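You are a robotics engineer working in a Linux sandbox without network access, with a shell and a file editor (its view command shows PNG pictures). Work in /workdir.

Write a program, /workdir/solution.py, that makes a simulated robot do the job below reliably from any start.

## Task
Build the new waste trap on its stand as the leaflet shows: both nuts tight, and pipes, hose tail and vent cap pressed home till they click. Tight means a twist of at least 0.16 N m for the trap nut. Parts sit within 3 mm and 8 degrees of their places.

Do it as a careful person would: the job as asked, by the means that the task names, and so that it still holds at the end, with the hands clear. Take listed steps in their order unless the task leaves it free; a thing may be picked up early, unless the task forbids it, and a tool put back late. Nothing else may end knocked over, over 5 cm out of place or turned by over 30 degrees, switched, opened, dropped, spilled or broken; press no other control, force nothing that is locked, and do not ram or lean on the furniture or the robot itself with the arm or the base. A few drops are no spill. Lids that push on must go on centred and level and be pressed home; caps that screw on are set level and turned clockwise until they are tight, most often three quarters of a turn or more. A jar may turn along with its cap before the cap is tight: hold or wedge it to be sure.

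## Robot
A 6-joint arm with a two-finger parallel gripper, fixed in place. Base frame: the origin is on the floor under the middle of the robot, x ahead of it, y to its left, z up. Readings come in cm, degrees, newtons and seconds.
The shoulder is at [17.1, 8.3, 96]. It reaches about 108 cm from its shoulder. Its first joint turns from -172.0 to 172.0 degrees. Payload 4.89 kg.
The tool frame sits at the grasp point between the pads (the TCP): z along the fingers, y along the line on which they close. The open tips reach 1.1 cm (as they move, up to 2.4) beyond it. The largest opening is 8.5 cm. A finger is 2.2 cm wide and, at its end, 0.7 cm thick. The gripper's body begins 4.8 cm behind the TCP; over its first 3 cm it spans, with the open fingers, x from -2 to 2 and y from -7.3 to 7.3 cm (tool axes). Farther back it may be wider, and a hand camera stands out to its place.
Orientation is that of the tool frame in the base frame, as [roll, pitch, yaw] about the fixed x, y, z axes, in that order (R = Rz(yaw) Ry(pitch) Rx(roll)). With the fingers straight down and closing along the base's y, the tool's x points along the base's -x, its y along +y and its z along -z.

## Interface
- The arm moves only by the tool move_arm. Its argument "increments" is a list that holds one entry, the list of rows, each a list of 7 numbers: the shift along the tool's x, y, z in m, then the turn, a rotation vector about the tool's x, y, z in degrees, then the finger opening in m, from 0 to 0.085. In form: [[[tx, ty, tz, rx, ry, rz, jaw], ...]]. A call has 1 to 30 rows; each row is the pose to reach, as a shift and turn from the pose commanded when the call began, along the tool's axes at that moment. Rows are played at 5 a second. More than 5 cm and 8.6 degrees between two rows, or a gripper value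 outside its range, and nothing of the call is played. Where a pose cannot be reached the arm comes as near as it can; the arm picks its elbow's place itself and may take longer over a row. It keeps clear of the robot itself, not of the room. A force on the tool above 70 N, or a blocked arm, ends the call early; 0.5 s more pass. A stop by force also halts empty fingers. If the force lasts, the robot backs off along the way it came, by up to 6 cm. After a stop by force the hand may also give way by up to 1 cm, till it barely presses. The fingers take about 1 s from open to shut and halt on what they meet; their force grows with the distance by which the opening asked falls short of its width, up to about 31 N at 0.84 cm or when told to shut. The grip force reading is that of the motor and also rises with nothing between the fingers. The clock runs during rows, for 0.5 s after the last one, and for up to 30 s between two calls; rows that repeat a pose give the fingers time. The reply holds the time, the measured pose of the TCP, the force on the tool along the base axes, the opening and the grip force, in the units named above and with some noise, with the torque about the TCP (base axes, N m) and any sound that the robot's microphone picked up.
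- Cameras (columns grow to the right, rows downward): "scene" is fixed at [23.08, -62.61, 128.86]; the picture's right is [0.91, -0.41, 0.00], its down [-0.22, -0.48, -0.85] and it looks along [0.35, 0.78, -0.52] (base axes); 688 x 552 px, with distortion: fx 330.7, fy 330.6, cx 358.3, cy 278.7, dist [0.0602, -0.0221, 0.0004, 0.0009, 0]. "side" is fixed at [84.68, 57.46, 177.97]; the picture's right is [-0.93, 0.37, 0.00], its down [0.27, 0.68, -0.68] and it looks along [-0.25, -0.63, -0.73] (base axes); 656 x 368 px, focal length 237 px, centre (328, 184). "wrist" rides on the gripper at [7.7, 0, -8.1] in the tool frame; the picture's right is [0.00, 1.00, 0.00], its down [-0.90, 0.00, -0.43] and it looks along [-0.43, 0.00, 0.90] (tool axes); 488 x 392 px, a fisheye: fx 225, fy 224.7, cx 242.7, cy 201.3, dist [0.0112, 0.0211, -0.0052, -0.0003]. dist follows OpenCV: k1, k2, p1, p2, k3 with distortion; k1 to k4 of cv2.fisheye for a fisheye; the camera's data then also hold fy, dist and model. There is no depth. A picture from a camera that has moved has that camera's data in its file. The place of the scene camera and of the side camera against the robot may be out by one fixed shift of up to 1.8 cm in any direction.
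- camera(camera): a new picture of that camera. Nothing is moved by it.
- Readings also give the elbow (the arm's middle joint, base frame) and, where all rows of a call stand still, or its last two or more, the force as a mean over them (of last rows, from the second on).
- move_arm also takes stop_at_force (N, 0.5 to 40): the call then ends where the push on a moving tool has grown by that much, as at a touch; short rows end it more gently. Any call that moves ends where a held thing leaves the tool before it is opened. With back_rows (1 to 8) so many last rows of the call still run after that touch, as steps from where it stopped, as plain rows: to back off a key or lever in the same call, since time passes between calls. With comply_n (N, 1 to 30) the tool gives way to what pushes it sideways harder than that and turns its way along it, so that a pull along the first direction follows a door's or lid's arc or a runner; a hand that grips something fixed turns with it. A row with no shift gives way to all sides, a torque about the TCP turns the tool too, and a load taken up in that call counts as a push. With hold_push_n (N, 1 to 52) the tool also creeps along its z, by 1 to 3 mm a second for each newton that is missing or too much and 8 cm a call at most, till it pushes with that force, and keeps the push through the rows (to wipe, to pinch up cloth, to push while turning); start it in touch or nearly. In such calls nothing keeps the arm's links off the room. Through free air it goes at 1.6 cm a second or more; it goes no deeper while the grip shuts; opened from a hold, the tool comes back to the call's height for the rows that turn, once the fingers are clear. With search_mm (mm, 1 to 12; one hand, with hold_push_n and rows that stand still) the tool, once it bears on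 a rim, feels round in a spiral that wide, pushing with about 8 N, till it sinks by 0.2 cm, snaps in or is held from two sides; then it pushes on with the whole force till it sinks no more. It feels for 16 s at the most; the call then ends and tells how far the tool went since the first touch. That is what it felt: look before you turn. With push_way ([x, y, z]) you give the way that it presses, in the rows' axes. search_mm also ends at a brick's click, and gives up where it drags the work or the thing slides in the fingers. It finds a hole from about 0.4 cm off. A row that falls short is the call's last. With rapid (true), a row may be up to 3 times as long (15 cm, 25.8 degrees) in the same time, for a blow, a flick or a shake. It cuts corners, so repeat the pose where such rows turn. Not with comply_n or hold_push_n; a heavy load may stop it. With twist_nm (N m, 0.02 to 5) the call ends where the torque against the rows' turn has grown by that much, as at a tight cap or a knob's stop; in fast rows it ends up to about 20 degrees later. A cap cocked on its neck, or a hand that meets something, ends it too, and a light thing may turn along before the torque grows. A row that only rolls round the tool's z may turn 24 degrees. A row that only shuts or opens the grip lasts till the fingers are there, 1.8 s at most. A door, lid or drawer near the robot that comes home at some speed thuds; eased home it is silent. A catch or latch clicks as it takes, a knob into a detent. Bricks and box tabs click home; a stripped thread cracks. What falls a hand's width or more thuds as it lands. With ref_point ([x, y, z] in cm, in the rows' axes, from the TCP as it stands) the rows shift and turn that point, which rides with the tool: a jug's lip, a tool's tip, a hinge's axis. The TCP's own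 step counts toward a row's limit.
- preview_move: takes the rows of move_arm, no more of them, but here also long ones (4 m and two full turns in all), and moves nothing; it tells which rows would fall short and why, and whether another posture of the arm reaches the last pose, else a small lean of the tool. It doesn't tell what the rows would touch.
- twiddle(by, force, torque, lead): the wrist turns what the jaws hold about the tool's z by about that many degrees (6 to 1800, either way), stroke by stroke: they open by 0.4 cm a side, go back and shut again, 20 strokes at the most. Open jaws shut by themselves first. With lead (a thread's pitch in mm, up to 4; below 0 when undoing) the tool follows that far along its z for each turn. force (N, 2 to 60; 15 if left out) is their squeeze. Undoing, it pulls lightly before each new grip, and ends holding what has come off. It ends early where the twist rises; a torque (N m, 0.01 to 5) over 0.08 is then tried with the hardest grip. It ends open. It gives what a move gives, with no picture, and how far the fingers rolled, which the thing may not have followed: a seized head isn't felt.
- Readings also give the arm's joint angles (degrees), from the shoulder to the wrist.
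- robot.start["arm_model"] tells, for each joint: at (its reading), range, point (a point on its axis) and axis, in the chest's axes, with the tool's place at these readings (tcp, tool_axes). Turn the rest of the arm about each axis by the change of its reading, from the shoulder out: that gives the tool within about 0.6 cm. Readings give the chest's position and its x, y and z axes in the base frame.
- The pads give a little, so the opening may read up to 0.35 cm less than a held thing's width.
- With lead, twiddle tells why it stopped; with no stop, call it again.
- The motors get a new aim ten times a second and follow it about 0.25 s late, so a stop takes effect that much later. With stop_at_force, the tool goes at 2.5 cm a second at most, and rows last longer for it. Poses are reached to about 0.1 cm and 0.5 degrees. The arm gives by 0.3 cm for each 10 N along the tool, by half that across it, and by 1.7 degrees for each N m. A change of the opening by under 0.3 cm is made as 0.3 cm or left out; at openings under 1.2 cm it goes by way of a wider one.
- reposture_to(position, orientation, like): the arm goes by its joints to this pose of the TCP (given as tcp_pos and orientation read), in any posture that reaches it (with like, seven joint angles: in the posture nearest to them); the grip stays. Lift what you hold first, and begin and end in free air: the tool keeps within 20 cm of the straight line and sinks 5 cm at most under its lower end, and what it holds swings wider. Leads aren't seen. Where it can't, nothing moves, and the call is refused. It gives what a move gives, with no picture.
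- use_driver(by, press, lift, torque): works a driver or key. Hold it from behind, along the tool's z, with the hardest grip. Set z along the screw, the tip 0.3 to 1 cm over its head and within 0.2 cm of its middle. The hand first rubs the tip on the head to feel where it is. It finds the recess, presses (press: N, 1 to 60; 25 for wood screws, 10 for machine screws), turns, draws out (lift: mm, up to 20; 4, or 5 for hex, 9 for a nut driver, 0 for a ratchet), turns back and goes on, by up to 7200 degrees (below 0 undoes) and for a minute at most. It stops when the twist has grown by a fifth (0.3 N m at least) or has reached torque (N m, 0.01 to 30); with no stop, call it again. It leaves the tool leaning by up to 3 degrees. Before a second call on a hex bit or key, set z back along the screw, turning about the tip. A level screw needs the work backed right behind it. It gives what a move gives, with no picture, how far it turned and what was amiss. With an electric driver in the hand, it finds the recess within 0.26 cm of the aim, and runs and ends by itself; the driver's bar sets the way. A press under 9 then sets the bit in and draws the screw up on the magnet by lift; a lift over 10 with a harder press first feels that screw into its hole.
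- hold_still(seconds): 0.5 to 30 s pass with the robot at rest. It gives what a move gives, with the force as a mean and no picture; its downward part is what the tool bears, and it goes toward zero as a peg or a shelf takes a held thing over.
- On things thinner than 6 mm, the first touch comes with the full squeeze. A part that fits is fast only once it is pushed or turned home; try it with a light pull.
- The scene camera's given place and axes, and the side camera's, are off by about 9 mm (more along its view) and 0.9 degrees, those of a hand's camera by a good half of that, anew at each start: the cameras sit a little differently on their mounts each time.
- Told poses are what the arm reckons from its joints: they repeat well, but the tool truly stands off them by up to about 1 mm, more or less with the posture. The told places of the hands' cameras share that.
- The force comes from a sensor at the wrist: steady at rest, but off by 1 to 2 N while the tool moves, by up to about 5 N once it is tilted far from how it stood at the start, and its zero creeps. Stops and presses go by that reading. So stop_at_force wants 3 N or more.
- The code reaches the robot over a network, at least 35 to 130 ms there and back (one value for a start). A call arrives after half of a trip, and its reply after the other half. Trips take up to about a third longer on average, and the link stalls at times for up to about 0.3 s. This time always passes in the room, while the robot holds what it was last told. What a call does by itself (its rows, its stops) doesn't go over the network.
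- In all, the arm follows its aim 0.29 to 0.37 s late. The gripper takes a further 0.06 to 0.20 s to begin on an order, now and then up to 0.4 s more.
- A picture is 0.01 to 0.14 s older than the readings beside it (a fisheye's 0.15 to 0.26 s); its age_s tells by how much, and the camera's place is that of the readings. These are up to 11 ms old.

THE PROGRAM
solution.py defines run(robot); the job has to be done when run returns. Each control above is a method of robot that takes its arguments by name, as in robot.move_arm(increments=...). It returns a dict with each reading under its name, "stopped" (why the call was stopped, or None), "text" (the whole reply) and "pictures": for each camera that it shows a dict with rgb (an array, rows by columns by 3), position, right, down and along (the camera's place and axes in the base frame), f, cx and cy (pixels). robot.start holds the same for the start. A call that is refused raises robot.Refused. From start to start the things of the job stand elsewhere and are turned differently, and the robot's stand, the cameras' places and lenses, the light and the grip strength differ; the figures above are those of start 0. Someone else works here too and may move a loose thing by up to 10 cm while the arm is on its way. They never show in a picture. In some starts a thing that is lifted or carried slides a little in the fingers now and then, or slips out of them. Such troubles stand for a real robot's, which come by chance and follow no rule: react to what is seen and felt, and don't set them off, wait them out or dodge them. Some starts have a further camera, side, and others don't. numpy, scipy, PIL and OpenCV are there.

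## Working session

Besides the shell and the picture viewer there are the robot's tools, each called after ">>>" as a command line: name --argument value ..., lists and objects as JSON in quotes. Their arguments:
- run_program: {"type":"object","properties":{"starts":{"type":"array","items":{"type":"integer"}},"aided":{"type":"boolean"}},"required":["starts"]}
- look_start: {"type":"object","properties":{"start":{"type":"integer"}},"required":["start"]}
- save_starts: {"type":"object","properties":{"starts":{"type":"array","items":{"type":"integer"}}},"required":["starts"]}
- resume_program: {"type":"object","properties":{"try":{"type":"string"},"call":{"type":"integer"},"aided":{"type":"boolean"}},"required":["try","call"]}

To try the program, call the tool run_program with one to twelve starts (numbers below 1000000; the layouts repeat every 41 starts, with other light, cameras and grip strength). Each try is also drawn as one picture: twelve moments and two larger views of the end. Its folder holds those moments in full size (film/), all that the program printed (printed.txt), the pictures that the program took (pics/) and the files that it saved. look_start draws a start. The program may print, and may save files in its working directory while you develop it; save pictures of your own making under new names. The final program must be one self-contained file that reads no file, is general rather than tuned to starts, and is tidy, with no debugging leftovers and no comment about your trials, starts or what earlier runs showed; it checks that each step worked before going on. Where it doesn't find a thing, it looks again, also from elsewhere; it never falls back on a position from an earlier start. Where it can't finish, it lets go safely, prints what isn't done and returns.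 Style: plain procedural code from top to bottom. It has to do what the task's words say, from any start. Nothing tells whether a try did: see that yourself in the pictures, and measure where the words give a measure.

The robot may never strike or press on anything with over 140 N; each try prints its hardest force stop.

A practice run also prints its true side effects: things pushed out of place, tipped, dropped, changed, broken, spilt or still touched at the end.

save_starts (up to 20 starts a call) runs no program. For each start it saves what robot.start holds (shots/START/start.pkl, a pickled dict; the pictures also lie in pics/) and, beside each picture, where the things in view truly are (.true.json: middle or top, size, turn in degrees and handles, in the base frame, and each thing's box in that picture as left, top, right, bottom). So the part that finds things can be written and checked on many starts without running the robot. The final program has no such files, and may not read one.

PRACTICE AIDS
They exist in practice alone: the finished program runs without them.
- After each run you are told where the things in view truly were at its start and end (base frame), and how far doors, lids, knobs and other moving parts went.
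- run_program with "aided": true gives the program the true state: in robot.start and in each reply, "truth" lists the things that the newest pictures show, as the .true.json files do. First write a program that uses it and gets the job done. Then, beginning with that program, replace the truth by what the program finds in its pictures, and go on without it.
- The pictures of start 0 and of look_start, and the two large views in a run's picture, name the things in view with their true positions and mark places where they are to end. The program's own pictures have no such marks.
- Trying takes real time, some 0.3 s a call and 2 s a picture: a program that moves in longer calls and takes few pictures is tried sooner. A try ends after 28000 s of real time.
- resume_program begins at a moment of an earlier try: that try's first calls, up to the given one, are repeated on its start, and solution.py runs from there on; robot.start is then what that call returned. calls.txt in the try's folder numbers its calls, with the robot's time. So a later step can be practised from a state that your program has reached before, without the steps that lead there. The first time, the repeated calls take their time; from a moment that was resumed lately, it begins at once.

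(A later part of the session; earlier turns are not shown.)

```bash
cd /workdir; cat src/f_plan.py
```

```text
# ---------------------------------------------------------------- keeping clear

def surroundings(but=None):
    return [thing for thing in [job.board, job.leaflet] + job.built + job.loose if thing and thing is not but]


def arm_balls(joints):
    """The wrist and forearm as balls."""
    root = joints.knuckle - joints.across * job.arm.side
    centres = np.vstack([joints.wrist - joints.along * 4, np.linspace(joints.wrist, joints.knuckle + joints.link * 4, 4),
                         np.linspace(joints.knuckle, root - joints.across * 3, 5),
                         np.linspace(root + unit(root - joints.elbow) * 6, joints.elbow, 11)])
    return np.column_stack([centres, np.full(len(centres), 5.0)])


def clearance(poses, opening, things, load=np.zeros((0, 3))):
    """For each tool pose, the least gap between the things and the hand, its load and the arm; -9 if out of reach."""
    hand = np.vstack([hand_balls(round(opening, 1)), np.pad(load, ((0, 0), (0, 1)))])
    gaps, within = np.full(len(poses), -9.0), [k for k, pose in enumerate(poses) if reachable(pose)]
    if within:
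        balls = np.array([np.vstack([np.column_stack([placed(hand[:, :3], poses[k]), hand[:, 3]]),
                                     arm_balls(posture(poses[k]))]) for k in within])
        gaps[within] = (distance_to(balls[..., :3], things) - balls[..., 3]).min(1)
    return gaps


def backed(pose, distance):
    return shifted(pose, -pose[1][:, 2] * distance)


def outward(point):
    return unit((point - job.arm.base) * [1, 1, 0])


def perch(pose, height, upright):
    """The pose raised to a height, if asked with the fingers straight down, and drawn in till it is within reach."""
    pose = (np.array([*pose[0][:2], max(pose[0][2], height)]),
            turn(Z * lean_and_spin(pose)[1]) @ DOWN if upright else pose[1])
    options = [shifted(pose, -outward(pose[0]) * pull) for pull in (0, 2, 4, 7, 10, 14, 19, -4, -8)]
    return next((option for option in options if reachable(option)), pose)


def is_clear(route, margin, gaps_at):
    """Whether straight lines through the poses keep a margin from everything; near the two ends less will do."""
    poses, ends = [pose for a, b in zip(route, route[1:]) for pose in leg(a, b, 2)], [route[0], route[-1]]
    if not all(reachable(pose) for pose in poses):
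        return False
    away = np.array([[np.linalg.norm(pose[0] - end[0]) for end in ends] for pose in poses])
    needed = np.minimum((np.maximum(gaps_at(ends), -1) + margin * 0.07 * away).min(1) - 0.1, margin)
    return (gaps_at(poses) >= needed).all()


def way_out(pose, gaps_at):
    """The pose itself or, if something hangs over it, one close by from which the hand can rise."""
    options = [pose, backed(pose, 8)] + [shifted(pose, level(azimuth) * 8) for azimuth in range(0, 360, 45)]
    return next((option for option in options
                 if is_clear([pose, option, perch(option, BENCH_HEIGHT + 30, False)], 0.7, gaps_at)), pose)


def detours(start, goal, gaps_at):
    """Lists of poses to pass on the way, the lowest first."""
    if np.linalg.norm(goal[0] - start[0]) < 14:
        yield []
    first, last = way_out(start, gaps_at), way_out(goal, gaps_at)
    for upright, height in itertools.product((False, True), job.board.pose[0][2] + np.arange(13, 42, 4)):
        inner = [perch(first, height, True), perch(last, height, True)] * upright
        yield [first, perch(first, height, False), *inner, perch(last, height, False), last]


def find_route(start, goal, opening, things, load=np.zeros((0, 3))):
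    """Poses to go through in straight lines so that nothing is touched, or None."""
    gaps_at = functools.partial(clearance, opening=opening, things=things, load=load)
    return next((route + [goal] for margin in (2.2, 0.7) for route in detours(start, goal, gaps_at)
                 if is_clear([start, *route, goal], margin, gaps_at)), None)


def viewpoints(spot, count, but=None):
    """Tool poses from which the camera sees the spot closely and from unlike sides."""
    options, things = [], surroundings()
    blockers = solid_of(thing for thing in surroundings(but) if distance_to(spot[None], [thing])[0] > 1.5)
    for spin in range(0, 360, 30):
        rots = [(turn(np.cross(outward(spot), Z) * lean) @ turn(Z * spin) @ DOWN, distance)
                for distance in (7, 10, 14, 19) for lean in (0, 20, 40)]
        poses = [(spot - rot @ [0, 0, distance], rot) for rot, distance in rots]
        for pose in itertools.islice(itertools.compress(poses, clearance(poses, 8.5, things) > 2), 1):
            sight = spot - placed(CAMERA, pose)
            blocked = ray_lengths(spot - sight, unit(sight + np.vstack([np.eye(3), -np.eye(3)])), blockers)
            options.append((pose, sight, np.linalg.norm(sight) * 2 + 60 * np.mean(blocked < np.linalg.norm(sight))))
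    chosen, spin = [], lean_and_spin(job.pose)[1]
    while options and len(chosen) < count:
        costs = [cost + abs(lean_and_spin(pose)[1] - spin) / 25 - min([angle_between(sight, other) for _, other in chosen] + [45])
                 for pose, sight, cost in options]
        chosen.append(options.pop(int(np.argmin(costs)))[:2])
        spin = lean_and_spin(chosen[-1][0])[1]
    return [pose for pose, _ in chosen]


# ---------------------------------------------------------------- choosing a grasp
# A grasp is the pose of the tool in the frame of the part.

def ways_to_grip(part):
    """All the ways the hand could come at a part: their cost, the turn of the hand and the grip."""
    up, length = part.pose[1][2], part.kind.middle[2] * 2
    for azimuth, slant, flip in itertools.product(heading(up) + np.arange(0, 360, 15), range(0, 181, 15), (1, -1)):
        along = -np.cos(np.radians(slant)) * Z - np.sin(np.radians(slant)) * level(azimuth)
        grips = [(0.4 * rank, level(azimuth + 90) * flip, grip) for rank, grip in enumerate(part.kind.grips)
                 if flip > 0 or 0 < slant < 180]
        if slant == 90 and part.kind.endwise:
            grips.append((1.0, Z * flip, (0, 1, length, flip * length / 2)))
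        for cost, side, grip in grips:
            rot = np.array([np.cross(side, along), side, along]).T
            lean, skew = angle_between(along, -up), 90 - angle_between(side, up)
            if lean < 73 and abs(skew) < 32:
                camera_low = max(angle_between(rot @ CAMERA, Z) - 55, 0)
                yield cost + (lean / 64) ** 2 + (slant / 85) ** 2 + (skew / 36) ** 2 + camera_low / 80, rot, grip


def place_pads(part, grip, rot, opening, step, things):
    """The best grasp with this turn of the hand on this stretch of the part, and its cost."""
    low, high, width, offset = grip
    axis = rot[2, [0, 2]]
    line = np.arange(low + 0.05, high, 0.1)[:, None] * axis
    tips = np.mgrid[line[:, 0].min() - 0.9:line[:, 0].max() + 1:0.15,
                    line[:, 1].min() + 0.25:line[:, 1].max() + 2:0.1].reshape(2, -1).T
    across, ahead = (line - tips[:, None]).transpose(2, 0, 1)
    depth = np.minimum(1.1 - np.abs(across), np.minimum(-ahead, 2.8 + ahead))
    spare = tips @ axis - 1.1 * abs(axis[0]) + min(-3.75 * axis[1], 0) - step.pads_above
    cost = (1.7 - np.minimum(depth.max(1), 0.7) / 0.7 - 0.04 * np.minimum((depth > 0.1).sum(1), 16)
            + np.maximum(step.drop - spare, 0) + 0.05 * np.abs(across).min(1))
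    keep = (depth.max(1) > 0.24) & (spare > 0)
    tips, cost = tips[keep], cost[keep]
    own = part.kind.points @ rot
    own = own[(np.abs(own[:, 1]) > width / 2 + 0.12) & (np.abs(own[:, 1]) < opening / 2 + 1.3) & (offset == 0)]
    own_gap = np.maximum(np.abs(own[:, 0] - tips[:, :1]) - 1.1, own[:, 2] - tips[:, 1:]).min(1, initial=1)
    tips, cost = tips[own_gap > 0.15], (cost + np.maximum(0.5 - own_gap, 0))[own_gap > 0.15]
    if not len(tips):
        return None
    tcps = np.column_stack([tips[:, 0], np.full(len(tips), offset), tips[:, 1] - fingertip(width)])
    probes = np.vstack([pad_points(width, 3), pad_points(opening, 3)])
    gap = distance_to(placed((tcps[:, None] + probes) @ rot.T, part.pose), things).min(1)
    cost = np.where(gap > 0.14, cost + 1.5 * np.maximum(0.5 - gap, 0), np.inf)
    return (cost.min(), (rot @ tcps[cost.argmin()], rot)) if cost.min() < np.inf else None


def strain(pose, gap):
    """What a tool pose costs for being near an obstacle or a limit of the arm."""
    joints = posture(pose)
    return (0.6 * max(1 - gap, 0) + 0.15 * max(4 - joints.spare, 0) + 0.02 * max(abs(joints.roll) - 145, 0)
            + 3 * max(abs(joints.across @ pose[1][:, 2]) - 0.7, 0))


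def best_goal(part, grasp, widths, step, start):
    """The best of a step's goals for a part held in this grasp, as (cost, pose of the part), or None."""
    goals = [(cost, goal, compose(goal, grasp)) for cost, goal in step.goals(part, grasp)]
    things, options = surroundings(but=part), []
    for opening, lift, back in ((widths[0], step.drop, 0), (widths[1], step.drop, 0), (widths[1], step.drop, 5),
                                (widths[0], step.mouth + 1, 0), (widths[0], step.mouth + 4, 0)):
        gaps = clearance([backed(shifted(tool, Z * lift), back) for _, _, tool in goals], opening, things)
        goals = [(cost + strain(backed(shifted(tool, Z * lift), back), gap) / 3, goal, tool)
                 for (cost, goal, tool), gap in zip(goals, gaps) if gap > 0.12]
    for cost, goal, tool in goals:
        eye, spot = placed(CAMERA, shifted(tool, Z * step.mouth)), goal[0] + Z * (step.mouth + 0.5)
        blocked = ray_lengths(eye, unit(spot + spokes(Z, 6) - eye), solid_of(things)) < np.linalg.norm(spot - eye) - 2
        options.append((cost + blocked.mean() + abs(lean_and_spin(tool)[1] - lean_and_spin(start)[1]) / 900, goal))
    return min(options, key=lambda option: option[0], default=None)


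def plan_grasp(part, step):
    """The best way to take a part for a step: its pose as it is to be taken, the grasp and the two jaw widths."""
    twins = [part] + [end_for_end(part)] * part.kind.even
    tries = [(cost + 0.4 * (room < 1), twin, rot, grip, min(grip[2] + room, 8.5))
             for twin in twins for cost, rot, grip in ways_to_grip(twin) for room in (1.5, 0.7)[:1 + (grip[2] < 7.8)]]
    things, best = surroundings(but=part), SimpleNamespace(cost=np.inf)
    near = [thing for thing in things if distance_to(middle_of(part)[None], [thing])[0] < 12]
    for cost, twin, rot, grip, opening in sorted(tries, key=lambda entry: entry[0]):
        if cost > best.cost - 0.3:
            break
        pads = reachable((middle_of(part), twin.pose[1] @ rot)) and place_pads(twin, grip, rot, opening, step, near)
        if not pads or cost + pads[0] > best.cost:
            continue
        grasp, tool = pads[1], compose(twin.pose, pads[1])
        gaps = np.append(clearance([backed(tool, back) for back in (0, 2, 4, 6)], opening, things),
                         clearance([tool, shifted(tool, Z * 4)], grip[2], things))
        links = hand_balls(round(grip[2], 1))[len(pad_points(1)):]
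        if gaps.min() < 0.12 or (tube_distance(placed(links[:, :3], grasp), part.kind.solid) < links[:, 3] + 0.2).any():
            continue
        cost += pads[0] + strain(tool, gaps[1:4].min()) + 3 * sum(
            np.linalg.norm(tool[0] - miss[0]) < 2.5 and np.linalg.norm(rotvec_of(tool[1].T @ miss[1])) < 25 for miss in job.misses)
        goal = cost < best.cost and best_goal(part, grasp, (grip[2], opening), step, tool)
        if goal and cost + goal[0] < best.cost:
            best = SimpleNamespace(cost=cost + goal[0], pose=twin.pose, grasp=grasp, widths=(grip[2], opening))
            best.goal = goal[1] #D
    return best if best.cost < np.inf else None


def aside_goals(part, grasp):
    """Poses in which a held part could be put down on a free spot of the board, the more upright the better."""
    spots = flat_grid(np.zeros(3), 10, 36, 2).reshape(-1, 3)
    room = distance_to(placed(spots + Z * 0.6, job.board.pose), surroundings(but=part)[1:])
    room = np.minimum(room, tube_distance(spots, KINDS["board"].solid))
    merit, goals = np.minimum(room, 11) - 0.15 * np.abs(spots[:, 0] + 2) - 0.03 * np.abs(spots[:, 1]), []
    azimuth = heading(grasp[1][:, 2]) if abs(grasp[1][2, 1]) > 0.7 else heading(grasp[1][:, 1]) - 90
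    for _ in range(3):
        spot = spots[merit.argmax()]
        merit[np.linalg.norm(spots - spot, axis=1) < 12] = -np.inf
        for tilt, yaw in itertools.product((0, 30, -30, 60, -60, 90, -90, 135, -135, 180), range(0, 360, 45)):
            rot = turn(Z * yaw) @ turn(Y * tilt) @ turn(Z * -azimuth)
            points = part.kind.points @ rot.T
            origin = placed(spot, job.board.pose) - (rot @ part.kind.middle) * [1, 1, 0] - Z * points[:, 2].min()
            if (rot @ grasp[1])[2, 2] < -0.25 and distance_to(points + origin + Z, surroundings(but=part)).min() > 0.9:
                goals.append((abs(tilt) / 15, (origin, rot)))
    return goals


ASIDE = SimpleNamespace(goals=aside_goals, mouth=0, pads_above=-9, drop=0.2)
```

```bash
cd /workdir; cat src/a_head.py src/b_shapes.py
```

```text
"""Builds the waste trap on its stand, step by step as the leaflet shows.

Lengths are in cm and angles in degrees. A pose is a pair (position, rotation matrix) in the base frame.
"""
import functools
import itertools
from types import SimpleNamespace

import cv2
import numpy as np
from scipy.spatial.transform import Rotation

job = SimpleNamespace()  # everything that is known during one run


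class Trouble(Exception):
    """A step did not work out."""


# ---------------------------------------------------------------- geometry

X, Y, Z = np.eye(3)
DOWN = np.diag([-1.0, 1.0, -1.0])


def unit(v):
    v = np.asarray(v, float)
    return v / (np.linalg.norm(v, axis=-1, keepdims=True) + 1e-12)


def turn(rotvec):
    return Rotation.from_rotvec(rotvec, degrees=True).as_matrix()


def rotvec_of(rot):
    return Rotation.from_matrix(rot).as_rotvec(degrees=True)


def angle_between(a, b):
    return np.degrees(np.arccos(np.clip(unit(a) @ unit(b), -1, 1)))


def swing(a, b):
    """Rotation vector of the shortest turn that takes direction a to direction b."""
    return unit(np.cross(a, b)) * angle_between(a, b)


def heading(v):
    return np.degrees(np.arctan2(v[1], v[0]))


def level(azimuth):
    return np.array([np.cos(np.radians(azimuth)), np.sin(np.radians(azimuth)), 0.0])


def wrap(angle):
    return (angle + 180) % 360 - 180


def compose(a, b):
    return a[0] + a[1] @ b[0], a[1] @ b[1]


def invert(a):
    return -a[1].T @ a[0], a[1].T


def shifted(pose, offset):
    return pose[0] + offset, pose[1]


def placed(points, pose):
    return points @ pose[1].T + pose[0]


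# ---------------------------------------------------------------- shapes
# Things are made of tubes: rows of origin, axis, inner radius, outer radius and length.
# A part's frame has its origin at the bottom, z up as it is fitted and x along its branch, if it has one.

def tube(start, end, inner, outer, origin=(0, 0, 0), axis=Z):
    return [*(origin + unit(axis) * start), *unit(axis), inner, outer, end - start]


def tubes_at(tubes, pose):
    return np.hstack([placed(tubes[:, :3], pose), tubes[:, 3:6] @ pose[1].T, tubes[:, 6:]])


def spokes(axis, count):
    first = unit(np.cross(axis, [0.31, 0.53, 0.79]))
    angles = np.arange(count)[:, None] * 2 * np.pi / count
    return np.cos(angles) * first + np.sin(angles) * np.cross(axis, first)


def skin(tubes, spacing, inset=0.0):
    """Points all over the tubes."""
    points = []
    for row in tubes:
        inner, outer, length = row[6:]
        trim = min(inset, length / 2)
        heights = np.linspace(trim, length - trim, int(length / spacing) + 2)
        radii = np.linspace(outer - inset, min(inner + inset, outer - inset), int((outer - inner) / spacing) + 2)
        for radius, height in [(radii[0], h) for h in heights] + [(r, h) for r in radii[1:] for h in heights[[0, -1]]]:
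            points.append(row[:3] + row[3:6] * height + radius * spokes(row[3:6], int(6.3 * radius / spacing) + 1))
    return np.vstack(points)


def tube_distance(points, tubes):
    """Distance from each point to the nearest of the tubes; below zero inside."""
    inner, outer, length = tubes[:, 6:].T
    inner = np.where(inner > 0, inner, -outer)
    along = points @ tubes[:, 3:6].T - (tubes[:, :3] * tubes[:, 3:6]).sum(1)
    square = (points ** 2).sum(-1)[..., None] - 2 * points @ tubes[:, :3].T + (tubes[:, :3] ** 2).sum(1)
    a = np.abs(np.sqrt(np.maximum(square - along ** 2, 0)) - (outer + inner) / 2) - (outer - inner) / 2
    b = np.abs(along - length / 2) - length / 2
    return np.where((a > 0) & (b > 0), np.hypot(a, b), np.maximum(a, b)).min(-1)


def box_distance(points, box):
    pose, half = box
    beyond = np.abs((points - pose[0]) @ pose[1]) - half
    return np.linalg.norm(np.maximum(beyond, 0), axis=-1) + np.minimum(beyond.max(-1), 0)


def ray_lengths(eye, rays, tubes, shrink=0.0):
    """How far each ray from the eye runs before it meets one of the tubes."""
    offset, axes = eye - tubes[:, :3], tubes[:, 3:6]
    height = (offset * axes).sum(1)
    beside = offset - height[:, None] * axes
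    climb = rays @ axes.T + 1e-9
    a, b, c = np.maximum(1 - climb ** 2, 1e-12), rays @ beside.T, (beside ** 2).sum(1)

    def span(radius):
        root = np.sqrt(np.maximum(b * b - a * (c - radius ** 2), 0))
        return (-b - root) / a, (root - b) / a

    low, high = (shrink - height) / climb, (tubes[:, 8] - shrink - height) / climb
    (near, far), (bore_near, bore_far) = span(tubes[:, 7] - shrink), span((tubes[:, 6] + shrink) * (tubes[:, 6] > 0))
    enter, leave = np.maximum(near, np.minimum(low, high)), np.minimum(far, np.maximum(low, high))
    enter = np.where((bore_near <= enter) & (enter < bore_far), bore_far, enter)
    return np.where((enter < leave) & (enter > 0), enter, np.inf).min(1, initial=np.inf)


def block(xs, ys, zs, rot=np.eye(3)):
    spans = np.array([xs, ys, zs], float)
    return (rot @ spans.mean(1), rot), np.ptp(spans, axis=1) / 2


def kind(colour, tubes, bulk=(), boxes=(), tilts=(0,), rolls=(), grips=(), even=False, shiny=False, endwise=False):
    """The tubes and the top of the first box have edges that can be seen; the bulk only takes up room.
    tilts and, for a part with a branch, rolls are the ways it can rest. An even part is the same either way up.
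    grips are stretches of its axis: from, to, width between the pads, pads' middle off the axis."""
    solid = np.reshape([*tubes, *bulk], (-1, 9))
    points = skin(solid, 0.5) if len(solid) else np.zeros((1, 3))
    return SimpleNamespace(colour=colour, tubes=np.reshape(tubes, (-1, 9)), solid=solid, boxes=boxes, points=points,
                           middle=(points.min(0) + points.max(0)) / 2, size=np.linalg.norm(np.ptp(points, axis=0)),
                           tilts=tilts, rolls=rolls, grips=grips, even=even, shiny=shiny, endwise=endwise)


SOCKET_Y, RISER_X = 4.6, 6.2
BEND = [(0, SOCKET_Y * np.cos(a), -3.6 - SOCKET_Y * np.sin(a)) for a in np.linspace(0, np.pi, 7)]
STAND_HEIGHT, BOARD_THICKNESS, BENCH_HEIGHT = 10.97, 1.1, 75.0
KINDS = {
    "board": kind("teal", [tube(0, 3.4, 0, 1.6, (7, -19, 0)), tube(0, 3.4, 0, 1.6, (7, 17, 0)),
                           tube(0, 1.3, 1.8, 2.6, (6, 33.8, 0)), tube(0, 0.8, 0.7, 1.3, (-10, -23.5, 0)),
                           tube(0, 1, 0, 2.1, (-9.5, 4.6, 0)), tube(0, 1, 0, 2.1, (-9.5, -4.6, 0)),
                           tube(0, 1, 0, 2.4, (-9.5, 23.5, 0))],
                  boxes=[block((-14.33, 14.33), (-41.52, 41.52), (-1, 0)), block((-14.8, 14.8), (-42, 42), (-2, 0)),
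                         block((-17.3, 45), (-60, 60), (-9, -BOARD_THICKNESS))]),
    "leaflet": kind("plain", [], boxes=[block((0.3, 31), (-21, 21), (-8, 1), turn(Y * -60))]),
    "stand": kind("plain", [tube(*span, 2.51, (0, y, 0)) for y in (SOCKET_Y, -SOCKET_Y)
                           for span in ((-3.6, -0.42, 1.95), (-0.42, 0, 2.26))],
                  [tube(-0.4, 2.8, 0, 2.1, a, np.subtract(b, a)) for a, b in zip(BEND, BEND[1:])],
                  [block((-6, 6), (-10.5, 10.5), (-STAND_HEIGHT, -10.17)), block((-2.8, 2.8), (-3, 3), (-10.2, -7)),
                   block((-6, -4.2), (-10.5, 10.5), (-STAND_HEIGHT, -10.17))]),
    "seal": kind("red", [tube(0.05, 0.82, 1.93, 2.2)], [tube(0, 0.87, 2.04, 2.09)], tilts=(0, 20),
                 grips=[(0, 0.9, 0.62, 1.89)], even=True),
    "nut": kind("plain", [tube(0, 1.8, 2.5, 2.86), tube(1.8, 2.03, 1.93, 2.86)], tilts=(0, 20, 90, 160, 180),
                grips=[(0, 2.1, 5.72, 0)], endwise=True),
    "inlet pipe": kind("plain", [tube(0, 7.8, 1.7, 1.9), tube(7.8, 8.6, 1.7, 2.6),
                                tube(1.8, 6.2, 0, 0.91, (0, 0, 4.77), (1, 0, 0.126)),
                                tube(5.4, 7.95, 0.7, 1.1, (RISER_X, 0, 0))],
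                       tilts=(0, 45, 65, 85, 97), rolls=(78, -78), grips=[(7.8, 8.6, 5.2, 0), (0, 7.8, 3.8, 0)]),
    "outlet tee": kind("plain", [tube(0, 4.55, 1.6, 1.9), tube(4.55, 8.8, 0, 2.1), tube(8.8, 10.6, 1.07, 1.4),
                                tube(1.5, 5.2, 1.6, 1.85, (0, 0, 6.8), X)], [tube(8.7, 9.2, 0, 1.2)],
                       tilts=(0, 70, 90, 105), rolls=(88, -88),
                       grips=[(8.8, 10.6, 2.8, 0), (4.55, 8.8, 4.2, 0), (0, 4.55, 3.8, 0)]),
    "check valve": kind("blue", [tube(0.07, 2.6, 0, 0.6)], tilts=(0, 65, 90), grips=[(0, 2.7, 1.2, 0)], even=True, endwise=True),
    "vent float": kind("yellow", [tube(0.1, 2.28, 0, 1.0)], tilts=(0, 30, 90), grips=[(0.1, 2.3, 2.0, 0)], even=True, endwise=True),
    "hose tail": kind("plain", [tube(0, 2.9, 1.18, 1.44), tube(3.2, 5.0, 0.6, 0.88)], [tube(2.9, 3.2, 0.6, 1.1)],
                      tilts=(0, 65, 90, 115), grips=[(0, 2.85, 2.86, 0), (3.3, 5.0, 1.78, 0)], endwise=True),
    "vent cap": kind("plain", [tube(0, 2.86, 1.45, 1.75), tube(2.86, 3.08, 0, 1.52)], tilts=(0, 25, 65, 90, 115),
                     grips=[(0, 2.85, 3.5, 0)], endwise=True),
    "gasket": kind("plain", [tube(0.04, 0.74, 1.68, 2.6)], tilts=(0, 20), grips=[(0, 0.8, 1.33, 1.935)], even=True),
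    "bowl": kind("plain", [tube(0, 2.24, 1.4, 1.6), tube(2.24, 4.46, 2.67, 2.89), tube(4.46, 4.6, 2.67, 4.0)],
                 [tube(2.26, 2.4, 1.42, 2.8)], tilts=(0, 40, 59, 75, 165, 180),
                 grips=[(4.45, 4.6, 8.0, 0), (2.3, 4.4, 5.78, 0), (0, 2.1, 3.2, 0)], shiny=True),
    "strainer": kind("plain", [tube(0, 1.54, 2.29, 2.55), tube(1.54, 2.45, 0, 0.37), tube(2.45, 3.6, 0, 0.79)],
                     [tube(0.02, 0.2, 0, 2.3)], tilts=(0, 20, 90, 128),
                     grips=[(2.6, 3.6, 1.58, 0), (0, 1.5, 5.1, 0)], shiny=True),
}


def new_thing(name, pose):
    return SimpleNamespace(name=name, kind=KINDS[name], pose=pose, step=None)


def copies_of(things):
    return [new_thing(thing.name, thing.pose) for thing in things]


def without(things, *some):
    return [thing for thing in things if not any(thing is one for one in some)]


def solid_of(things):
    return np.vstack([np.zeros((0, 9))] + [tubes_at(thing.kind.solid, thing.pose) for thing in things])


def middle_of(thing):
    return placed(thing.kind.middle, thing.pose)


def end_for_end(part):
    return new_thing(part.name, compose(part.pose, (part.kind.middle * 2 * Z, turn(X * 180))))


def distance_to(points, things):
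    """Distance from each point to the nearest of the things."""
    nearest = np.full(points.shape[:-1], np.inf)
    for thing in things:
        local = placed(points, invert(thing.pose))
        if len(thing.kind.solid):
            nearest = np.minimum(nearest, tube_distance(local, thing.kind.solid))
        for box in thing.kind.boxes:
            nearest = np.minimum(nearest, box_distance(local, box))
    return nearest


# ---------------------------------------------------------------- the hand

CAMERA = np.array([7.7, 0, -8.1])


def fingertip(opening):
    """How far the fingertips reach beyond the TCP; they swing on links."""
    return np.sqrt(5.75 ** 2 - (opening / 2 - 0.57) ** 2) - 3.3


def pad_points(opening, spacing=0.75):
    """Points on the two finger pads, in the tool frame."""
    across, back = np.linspace(-1.1, 1.1, int(2.2 / spacing) + 2), np.linspace(0, 3.75, int(3.75 / spacing) + 1)
    return np.array([(x, side * (opening / 2 + y), fingertip(opening) - z)
                     for x in across for z in back for y in (0, 0.72 + 0.42 * z) for side in (1, -1)])


@functools.lru_cache
def hand_balls(opening):
    """The hand and its camera as balls (x, y, z, radius) in the tool frame."""
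    half, tip = opening / 2, fingertip(opening)
    crank = np.arctan2(3.7, 4.4) - np.arcsin((half - 0.57) / 5.75) - 0.12
    knuckle, elbow = (half + 2.55, tip - 5.1), (3.06 + 3.17 * np.cos(crank), -8.35 + 3.17 * np.sin(crank))
    links = [((half + 0.8, tip - 4.1), knuckle, 0.7, 0.7), (knuckle, elbow, 0.7, 0.7), (elbow, (3.06, -8.35), 0.7, 0.7),
             ((1.32, -7.75), (half + 0.75, tip - 4.45), 1.35, 0.65), ((2.2, -8.4), (2.2, -9), 0.9, 2.3)]
    balls = [(*point, 0) for point in pad_points(opening)]
    for a, b, width, radius in links:
        count = int(np.hypot(*np.subtract(a, b)) / 0.9) + 2
        balls += [(x, side * y, z, radius) for y, z in np.linspace(a, b, count)
                  for x in np.linspace(-width, width, 3 if width > 1 else 2) for side in (1, -1)]
    balls += [(x, y, -6, 1.1) for x in (-1, 1) for y in (-2, -1, 0, 1, 2)]
    balls += [(0, 0, -z, 4.1) for z in (11.5, 13.5, 15.5, 17.5)] + [(0, 0, -z, 4.6) for z in (20, 22, 24.5, 27)]
    balls += [(-4.7, 0, -z, 1.6) for z in (8.2, 9.6, 11)] + [(5, 0, -12.2, 1.2), (6.5, 0, -11.6, 1.2)]
    return np.array(balls + [(8.6, 0, -9.7, 2.3)])
```

```bash
cd /workdir; cat src/c_arm.py src/g_steps.py src/h_look.py
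```

```text
# ---------------------------------------------------------------- the arm

def measure_arm(start):
    model = start["arm_model"]
    point = np.array(model["point"]) + start["chest position"]
    axis = np.array(model["axis"])
    tcp = np.array(model["tcp"]) + start["chest position"]
    job.arm = SimpleNamespace(
        base=point[0], side=(point[6] - point[0]) @ axis[1],
        upper=np.linalg.norm(np.cross(point[3] - point[1], axis[1])),
        fore=np.linalg.norm(np.cross(point[4] - point[3], axis[1])),
        knuckle=(point[4] - point[6]) @ axis[5], hand=(tcp - point[5]) @ axis[6])


def posture(pose):
    """Base angle, wrist roll and the joints' places for a tool pose; None where the arm cannot go."""
    arm, along = job.arm, pose[1][:, 2]
    wrist = pose[0] - along * arm.hand
    out = wrist - arm.base
    if np.hypot(*out[:2]) < 28:
        return None
    base_angle = heading(out) - np.degrees(np.arcsin(arm.side / np.hypot(*out[:2])))
    ahead, across = level(base_angle), level(base_angle + 90)
    if abs(across @ along) > 0.9:
        return None
    link = unit(np.cross(across, along))
    knuckle = wrist + link * arm.knuckle
    reach = np.array([(knuckle - arm.base) @ ahead, knuckle[2] - arm.base[2]])
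    span = np.linalg.norm(reach)
    roll = np.degrees(np.arctan2(np.cross(link, pose[1][:, 0]) @ along, link @ pose[1][:, 0]))
    if not 24 < span < arm.upper + arm.fore - 0.8:
        return None
    rise = np.arctan2(reach[1], reach[0]) + np.arccos(
        (arm.upper ** 2 + span ** 2 - arm.fore ** 2) / (2 * arm.upper * span))
    elbow = arm.base + arm.upper * (ahead * np.cos(rise) + Z * np.sin(rise))
    return SimpleNamespace(base_angle=base_angle, roll=roll, wrist=wrist, knuckle=knuckle, elbow=elbow,
                           along=along, link=link, across=across, spare=arm.upper + arm.fore - span)


def reachable(pose):
    joints = posture(pose)
    return joints is not None and abs(joints.roll) < 168


def lean_and_spin(pose):
    """Splits an orientation into a lean off the vertical and a spin that keeps the wrist roll in range."""
    lean = swing(-Z, pose[1][:, 2])
    spin = heading((turn(-lean) @ pose[1] @ DOWN)[:, 0])
    joints = posture(pose)
    if joints is not None:
        spin += 360 * np.round((joints.base_angle - joints.roll - spin) / 360)
    return lean, spin


def leg(a, b, step=4.5):
    """Poses along a straight line from a to b, one for each row."""
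    (lean_a, spin_a), (lean_b, spin_b) = lean_and_spin(a), lean_and_spin(b)
    sweep = np.linalg.norm(lean_b - lean_a) + abs(spin_b - spin_a)
    count = int(np.ceil(max(np.linalg.norm(b[0] - a[0]) / step, sweep / 8, 1)))
    return [(a[0] + t * (b[0] - a[0]),
             turn(lean_a + t * (lean_b - lean_a)) @ turn(Z * (spin_a + t * (spin_b - spin_a))) @ DOWN)
            for t in np.arange(1, count + 1) / count]


def listen(reply):
    """Keeps count of the joints that are heard to click home or to come undone."""
    sounds = " ".join(line for line in reply["text"].splitlines() if line.startswith("heard"))
    job.snaps += sounds.count("snap")
    job.clicks += sounds.count("snap") - sounds.count("pop")
    job.in_doubt |= "pop" in sounds
    return reply


def note(reply):
    job.pose = (np.array(reply["tcp_pos"], float),
                Rotation.from_euler("xyz", reply["orientation"], degrees=True).as_matrix())
    job.width = reply["grip_width"]
    job.force = np.array(reply["wrist_force"], float)
    if job.held:
        job.held.pose = compose(job.pose, job.hold)
    dreply(reply) #D
    return listen(reply)


def came_free(reply):
    return "left the tool" in str(reply["stopped"])


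def check_hold(reply):
    """Notices when the held part has slipped out; it is then to be looked for below the hand."""
    if came_free(reply):
        note(job.robot.hold_still(seconds=1))
    if job.width < min(job.grip_width - 0.3, 0.4):
        part, job.held = job.held, None
        part.pose = shifted(part.pose, Z * (job.board.pose[0][2] + 1.5 - middle_of(part)[2]))
        raise Trouble(f"the {part.name} slipped out of the fingers")


def play(rows, **options):
    """Plays rows of (shift in cm, turn in degrees) along the tool's axes with the present jaw order."""
    rows = [[*(float(v) / 100 for v in row[:3]), *(float(v) for v in row[3:]), job.jaw / 100] for row in rows]
    reply = note(job.robot.move_arm(increments=[rows], **options))
    if job.held:
        check_hold(reply)
    if "blocked" in str(reply["stopped"]):
        raise Trouble("the arm is blocked")
    return reply


def follow(poses, rest=1, **options):
    """Moves through the poses and returns the last reply; a stop ends the move."""
    poses = list(poses) + [poses[-1]] * rest
    for first in range(0, len(poses), 30):
        back = invert(job.pose)
        steps = [compose(back, pose) for pose in poses[first:first + 30]]
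        reply = play([[*shift, *rotvec_of(rot)] for shift, rot in steps], **options)
        if reply["stopped"]:
            break
    return reply


def move(pose, step=4.5, **options):
    return follow(leg(job.pose, pose, step), **options)


def set_jaw(opening, rows=2):
    job.jaw = float(np.clip(opening, 0, 8.5))
    return play([[0] * 6] * rows)


# ---------------------------------------------------------------- the steps of the leaflet

def built(name):
    return next(thing for thing in job.built if thing.name == name)


def riders_of(base):
    """A part of the trap with all that is built onto it."""
    return [base] + [rider for part in job.built[1:] if part.step.base == base.name for rider in riders_of(part)]


def seat_of(step):
    """Where the part of a step stands when it has been set down."""
    return placed(step.seat, built(step.base).pose), turn(Z * (heading(job.stand.pose[1][:, 0]) + step.yaw))


def new_step(name, base, seat, mouth, pads_above, drop, sinks=0.0, yaw=0, place=""):
    """seat is the part's place in the frame of its base; it first meets something at the height mouth over that,
    may be let go at the height drop and sinks further as it is screwed or pressed home.
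    The pads must keep above the height pads_above on the part."""
    def goals(part, grasp):
        origin, rot = seat_of(step)
        turns = range(-120, 121, 20) if part.kind.rolls else range(0, 360, 15)
        return [((by != 0) * (0.4 + abs(by) / 300) * bool(part.kind.rolls), (origin, turn(Z * by) @ rot)) for by in turns]

    step = SimpleNamespace(name=name, base=base, seat=np.array(seat), mouth=mouth, pads_above=pads_above, drop=drop,
                           sinks=sinks, yaw=yaw, goals=goals, title=place + name)
    return step


STEPS = [new_step("seal", "stand", (0, SOCKET_Y, -0.42), 0.42, 0.47, 0.24, place="inlet "),
         new_step("seal", "stand", (0, -SOCKET_Y, -0.42), 0.42, 0.47, 0.24, place="outlet "),
         new_step("nut", "stand", (0, SOCKET_Y, -0.22), 0.7, 0.3, 0.25, 0.95, place="inlet "),
         new_step("nut", "stand", (0, -SOCKET_Y, -0.22), 0.7, 0.3, 0.25, 0.95, place="outlet "),
         new_step("inlet pipe", "stand", (0, SOCKET_Y, -2.6), 3.6, 3.8, 0.8, 0.1, yaw=90),
         new_step("outlet tee", "stand", (0, -SOCKET_Y, -2.6), 3.6, 3.8, 0.8, 0.1, yaw=-90),
         new_step("check valve", "inlet pipe", (RISER_X, 0, 6.42), 1.5, 1.0, 0.7),
         new_step("vent float", "outlet tee", (0, 0, 9.2), 1.4, 1.0, 0.6),
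         new_step("hose tail", "inlet pipe", (RISER_X, 0, 6.92), 2.2, 0.1, 0.5, 0.1),
         new_step("vent cap", "outlet tee", (0, 0, 9.3), 2.3, 0.1, 0.55, 0.13),
         new_step("gasket", "inlet pipe", (0, 0, 8.6), 0, 0.22, 0.25),
         new_step("bowl", "inlet pipe", (0, 0, 7.22), 2.18, 0.5, 0.55),
         new_step("strainer", "bowl", (0, 0, 2.42), 2.2, 2.3, 0.55)]


def steps_left():
    return [step for step in STEPS if not any(part.step is step for part in job.built)]


def names_left(known=()):
    """The names of the parts that are neither built in nor among the known ones."""
    names = [step.name for step in steps_left()]
    for part in known:
        if part.name in names:
            names.remove(part.name)
    return names


def stranded_parts():
    """The far-off parts that the arm could not take across the trap as it will stand when their turn comes."""
    now, stranded = (job.built, job.loose), []
    for step in steps_left():
        part = next((part for part in job.loose if part.name == step.name), None)
        if part and np.linalg.norm((middle_of(part) - job.arm.base)[:2]) > 85 and not plan_grasp(part, step):
            stranded.append(part)
        job.built, job.loose = job.built + [new_thing(step.name, seat_of(step))], without(job.loose, part)
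    job.built, job.loose = now
    return stranded


# ---------------------------------------------------------------- moving about and looking

def go(pose, step=4.5, rest=1):
    """Moves straight to a tool pose and makes sure that it got there."""
    if not reachable(pose):
        raise Trouble("a pose is out of reach")
    for _ in range(3):
        reply = move(pose, step, rest=rest)
        if reply["stopped"] and not came_free(reply):
            raise Trouble("the hand met something on its way")
        if np.linalg.norm(job.pose[0] - pose[0]) < 0.5 and np.linalg.norm(rotvec_of(job.pose[1].T @ pose[1])) < 3:
            return
    raise Trouble("the hand did not get where it should")


def travel(goal):
    """Goes to a tool pose by a way that is clear, and comes to rest there."""
    load = placed(job.held.kind.points[::5], job.hold) if job.held else np.zeros((0, 3))
    route = find_route(job.pose, goal, max(job.width, job.jaw), surroundings(but=job.held), load)
    if route is None:
        raise Trouble("there is no clear way")
    for pose in route[:-1]:
        if min(np.linalg.norm(pose[0] - end[0]) + np.abs(pose[1] - end[1]).max() for end in (job.pose, goal)) > 0.1:
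            go(pose, rest=0)
    go(goal, rest=3)


def view_from(pose):
    travel(pose)
    if job.jaw < 8.5:
        set_jaw(8.5, 3)
    return take_view()


def look_at(spot, count=2, but=None):
    views = [view_from(pose) for pose in viewpoints(spot, count, but)]
    if not views:
        raise Trouble("there is no place to look from")
    return views


SURVEY = [(0, -28, 0, 0, 12), (4, -28, 80, 0, 0), (4, 0, 80, 15, 0), (3, 0, 140, 0, 0), (4, 28, 80, 0, 0),
          (0, 28, 0, 0, 12), (4, 28, -80, 0, 0), (4, 0, -80, -15, 0), (4, -28, -80, 0, 0), (1, 0, 0, 0, -18)]


def survey_poses(extra_spin=0):
    """Tool poses from which the pictures cover the whole board; SURVEY gives x and y on it, the spin and the lean."""
    poses = []
    for x, y, spin, *lean in SURVEY:
        target = placed(np.array([x, y, 0]), job.board.pose)
        rots = [turn(np.cross(outward(target), Z) * out + [*lean, 0]) @ turn(Z * (spin + extra_spin)) @ DOWN
                for out in range(0, 45, 5)]
        options = [(target - rot @ (unit([-0.33, 0, 0.94]) * distance + CAMERA), rot) for distance in (29, 34, 39) for rot in rots]
        poses += itertools.islice(itertools.compress(options, clearance(options, 8.5, surroundings()) > 3), 1)
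    return poses


def forget_colours(views):
    for view in views:
        view.hand = view.signs = None


def learn_the_bench():
    """Finds the board, the stand, the leaflet and the parts, and with them how the camera really sits on the hand."""
    overview, height = [view_of(job.robot.start["pictures"]["wrist"], job.pose, job.width)], job.pose[0][2]
    for x, y in ((52, 15), (60, -25), (55, 45), (70, 5)):
        go((np.array([x, y, height]), DOWN), rest=3)
        overview.append(take_view())
        job.board = find_board(overview)
        if job.board:
            break
    else:
        raise Trouble("the work board is not in sight")
    board, views = ([job.board], (5, 5, 2, 1e-3, 1e-3, 5)), []
    fit([([job.board], (3, 3, 1e-4, 1e-3, 1e-3, 3))], overview, (10, 7, 5))
    for extra_spin in (0, 25):
        views += [view_from(pose) for pose in survey_poses(extra_spin)]
        fit([board], views, (20, 14, 10, 7, 5, 4, 3), with_camera=True)
        forget_colours(views)
        job.stand = find_stand(views)
        if job.stand:
            break
    else:
        raise Trouble("the stand is not in sight")
    bodies, job.built = [board, ([job.stand], (1, 1, 1, 1e-3, 1e-3, 5))], [job.stand]
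    fit(bodies, views, (10, 7, 5, 4, 3, 2), with_camera=True)
    job.leaflet = find_leaflet(views)
    close = look_at(job.stand.pose[0], 4)
    fit(bodies, views + close, (3, 2, 1.5, 1.5, 1.5), with_camera=True)
    job.board.pose[0][2], job.stand_spot = job.stand.pose[0][2] - STAND_HEIGHT, job.stand.pose[0]
    forget_colours(views)
    job.loose = find_parts(names_left(), views, surroundings(), placed(X * 4, job.board.pose), 23, 47)
    dlog("bench", job.camera_error[0], rotvec_of(job.camera_error[1]), job.board.pose[0], job.stand.pose[0], agreement(job.stand, close), job.leaflet and job.leaflet.pose[0]) #D
    for part in job.loose: dpart("found", part) #D


def review(views, target):
    """Brings what is known of the loose parts around the target up to date."""
    centre, sure = middle_of(target), []
    for part in [part for part in job.loose if np.linalg.norm(middle_of(part) - centre) < 14]:
        others = surroundings(but=part)
        share, seen, _ = agreement(part, views, others)
        if part is target or (seen > 40 and share < 0.5):
            better = resettle(part, views, others)
            dpart("review", better) #D
            if better.share < 0.62 or better.merit < 6:
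                job.loose = without(job.loose, part)
                continue
            part.pose = better.pose
        sure.append(part)
    if not any(part is target for part in sure):
        for part in find_parts(names_left(sure), views, surroundings(), centre, 14, 14):
            part = resettle(part, views, surroundings())
            dpart("refound", part) #D
            twins = [twin for twin in job.loose if twin.name == part.name]
            if len(twins) >= names_left().count(part.name):
                job.loose = without(job.loose, min(twins, key=lambda twin: any(twin is other for other in sure)))
            job.loose.append(part)


def search_bench(name, near):
    """Looks over the bench again for the parts that are missing, first near where one was last known."""
    views = []
    poses = survey_poses(job.searches * 25 % 75 - 25)
    job.searches += 1
    for pose in sorted(poses, key=lambda pose: np.linalg.norm(placed(Z * 20, pose) - near)):
        views.append(view_from(pose))
        if len(views) in (4, len(poses)):
            for part in list(job.loose):
                share, seen, _ = agreement(part, views, surroundings(but=part))
                if seen > 40 and share < 0.35:
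                    job.loose = without(job.loose, part)
            job.loose += find_parts(names_left(job.loose), views, surroundings(), placed(X * 10, job.board.pose), 29, 58)
            for part in job.loose: dpart("search", part) #D
            if name not in names_left(job.loose):
                return


def locate(name, near):
    """A loose part of that name, the nearest to a spot, with close pictures that bear it out."""
    for attempt in range(6):
        parts = [part for part in job.loose if part.name == name]
        if not parts or (attempt < 2 and name in names_left(job.loose)):
            search_bench(name, near)
            continue
        part = min(parts, key=lambda part: np.linalg.norm(middle_of(part) - near))
        near = middle_of(part)
        views = look_at(near, 2, part)
        review(views, part)
        for part in job.loose:
            if part.name == name and np.linalg.norm(middle_of(part) - near) < 2.5:
                return part, views
    raise Trouble(f"no {name} can be found")


def share_built(views):
    """How much of the outline of what is built so far the pictures bear out."""
    shares, counts, _ = np.array([agreement(thing, views, surroundings(but=thing)) for thing in job.built]).T
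    dlog("built", shares @ counts / max(counts.sum(), 1), counts.sum(), job.stand.pose[0], heading(job.stand.pose[1][:, 0])) #D
    return (shares @ counts + 40) / (counts.sum() + 40)


def carry(things, pose):
    """Moves the things as one, so that the first of them gets the pose."""
    change = compose(pose, invert(things[0].pose))
    for thing in things:
        thing.pose = compose(change, thing.pose)


def follow_stand(views):
    """Fits all that is built so far to the pictures. If it has been moved, its heading is measured anew too."""
    fit([(job.built, (0.5, 0.5, 1e-4, 1e-3, 1e-3, 1e-3))], views, reaches_for(job.stand, views, 0.5), job.loose)
    if share_built(views) < 0.45:
        views = views + [view_from(pose) for pose in survey_poses()[2::3]]
        stand = find_stand(views)
        if stand is None:
            raise Trouble("the stand is not where it was")
        carry(job.built, stand.pose)
    elif np.linalg.norm(job.stand.pose[0] - job.stand_spot) < 0.22:
        return
    views, firm = views + look_at(job.stand.pose[0], 3), copies_of(job.built[:5])
    fit([(firm, (1, 1, 1e-4, 1e-3, 1e-3, 4))], views, (10, 6, 4, 3, 2, 1.5), job.built[5:] + job.loose)
    carry(job.built, firm[0].pose)
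    job.stand_spot = job.stand.pose[0]
    dlog("STAND MOVED", job.stand.pose[0], heading(job.stand.pose[1][:, 0])) #D


def check_built():
    """Looks at what is built so far; a part that lies open on top and is no longer there counts as loose again."""
    views = look_at(job.stand.pose[0] + Z * 4 * (len(job.built) > 5), 3)
    follow_stand(views)
    for index, part in reversed(list(enumerate(job.built))):
        on_top = all(np.linalg.norm((later.pose[0] - part.pose[0])[:2]) > 1 for later in job.built[index + 1:])
        if on_top and part.step and not part.step.sinks:
            found = match(new_thing(part.name, part.pose), views, surroundings(but=part), (0.1, 0.1, 0.1, 2, 2, 2), 0.2)
            dpart("check", found) #D
            if found.seen > 25 and found.share < 0.4:
                job.built, job.loose, part.step = without(job.built, part), job.loose + [part], None
```

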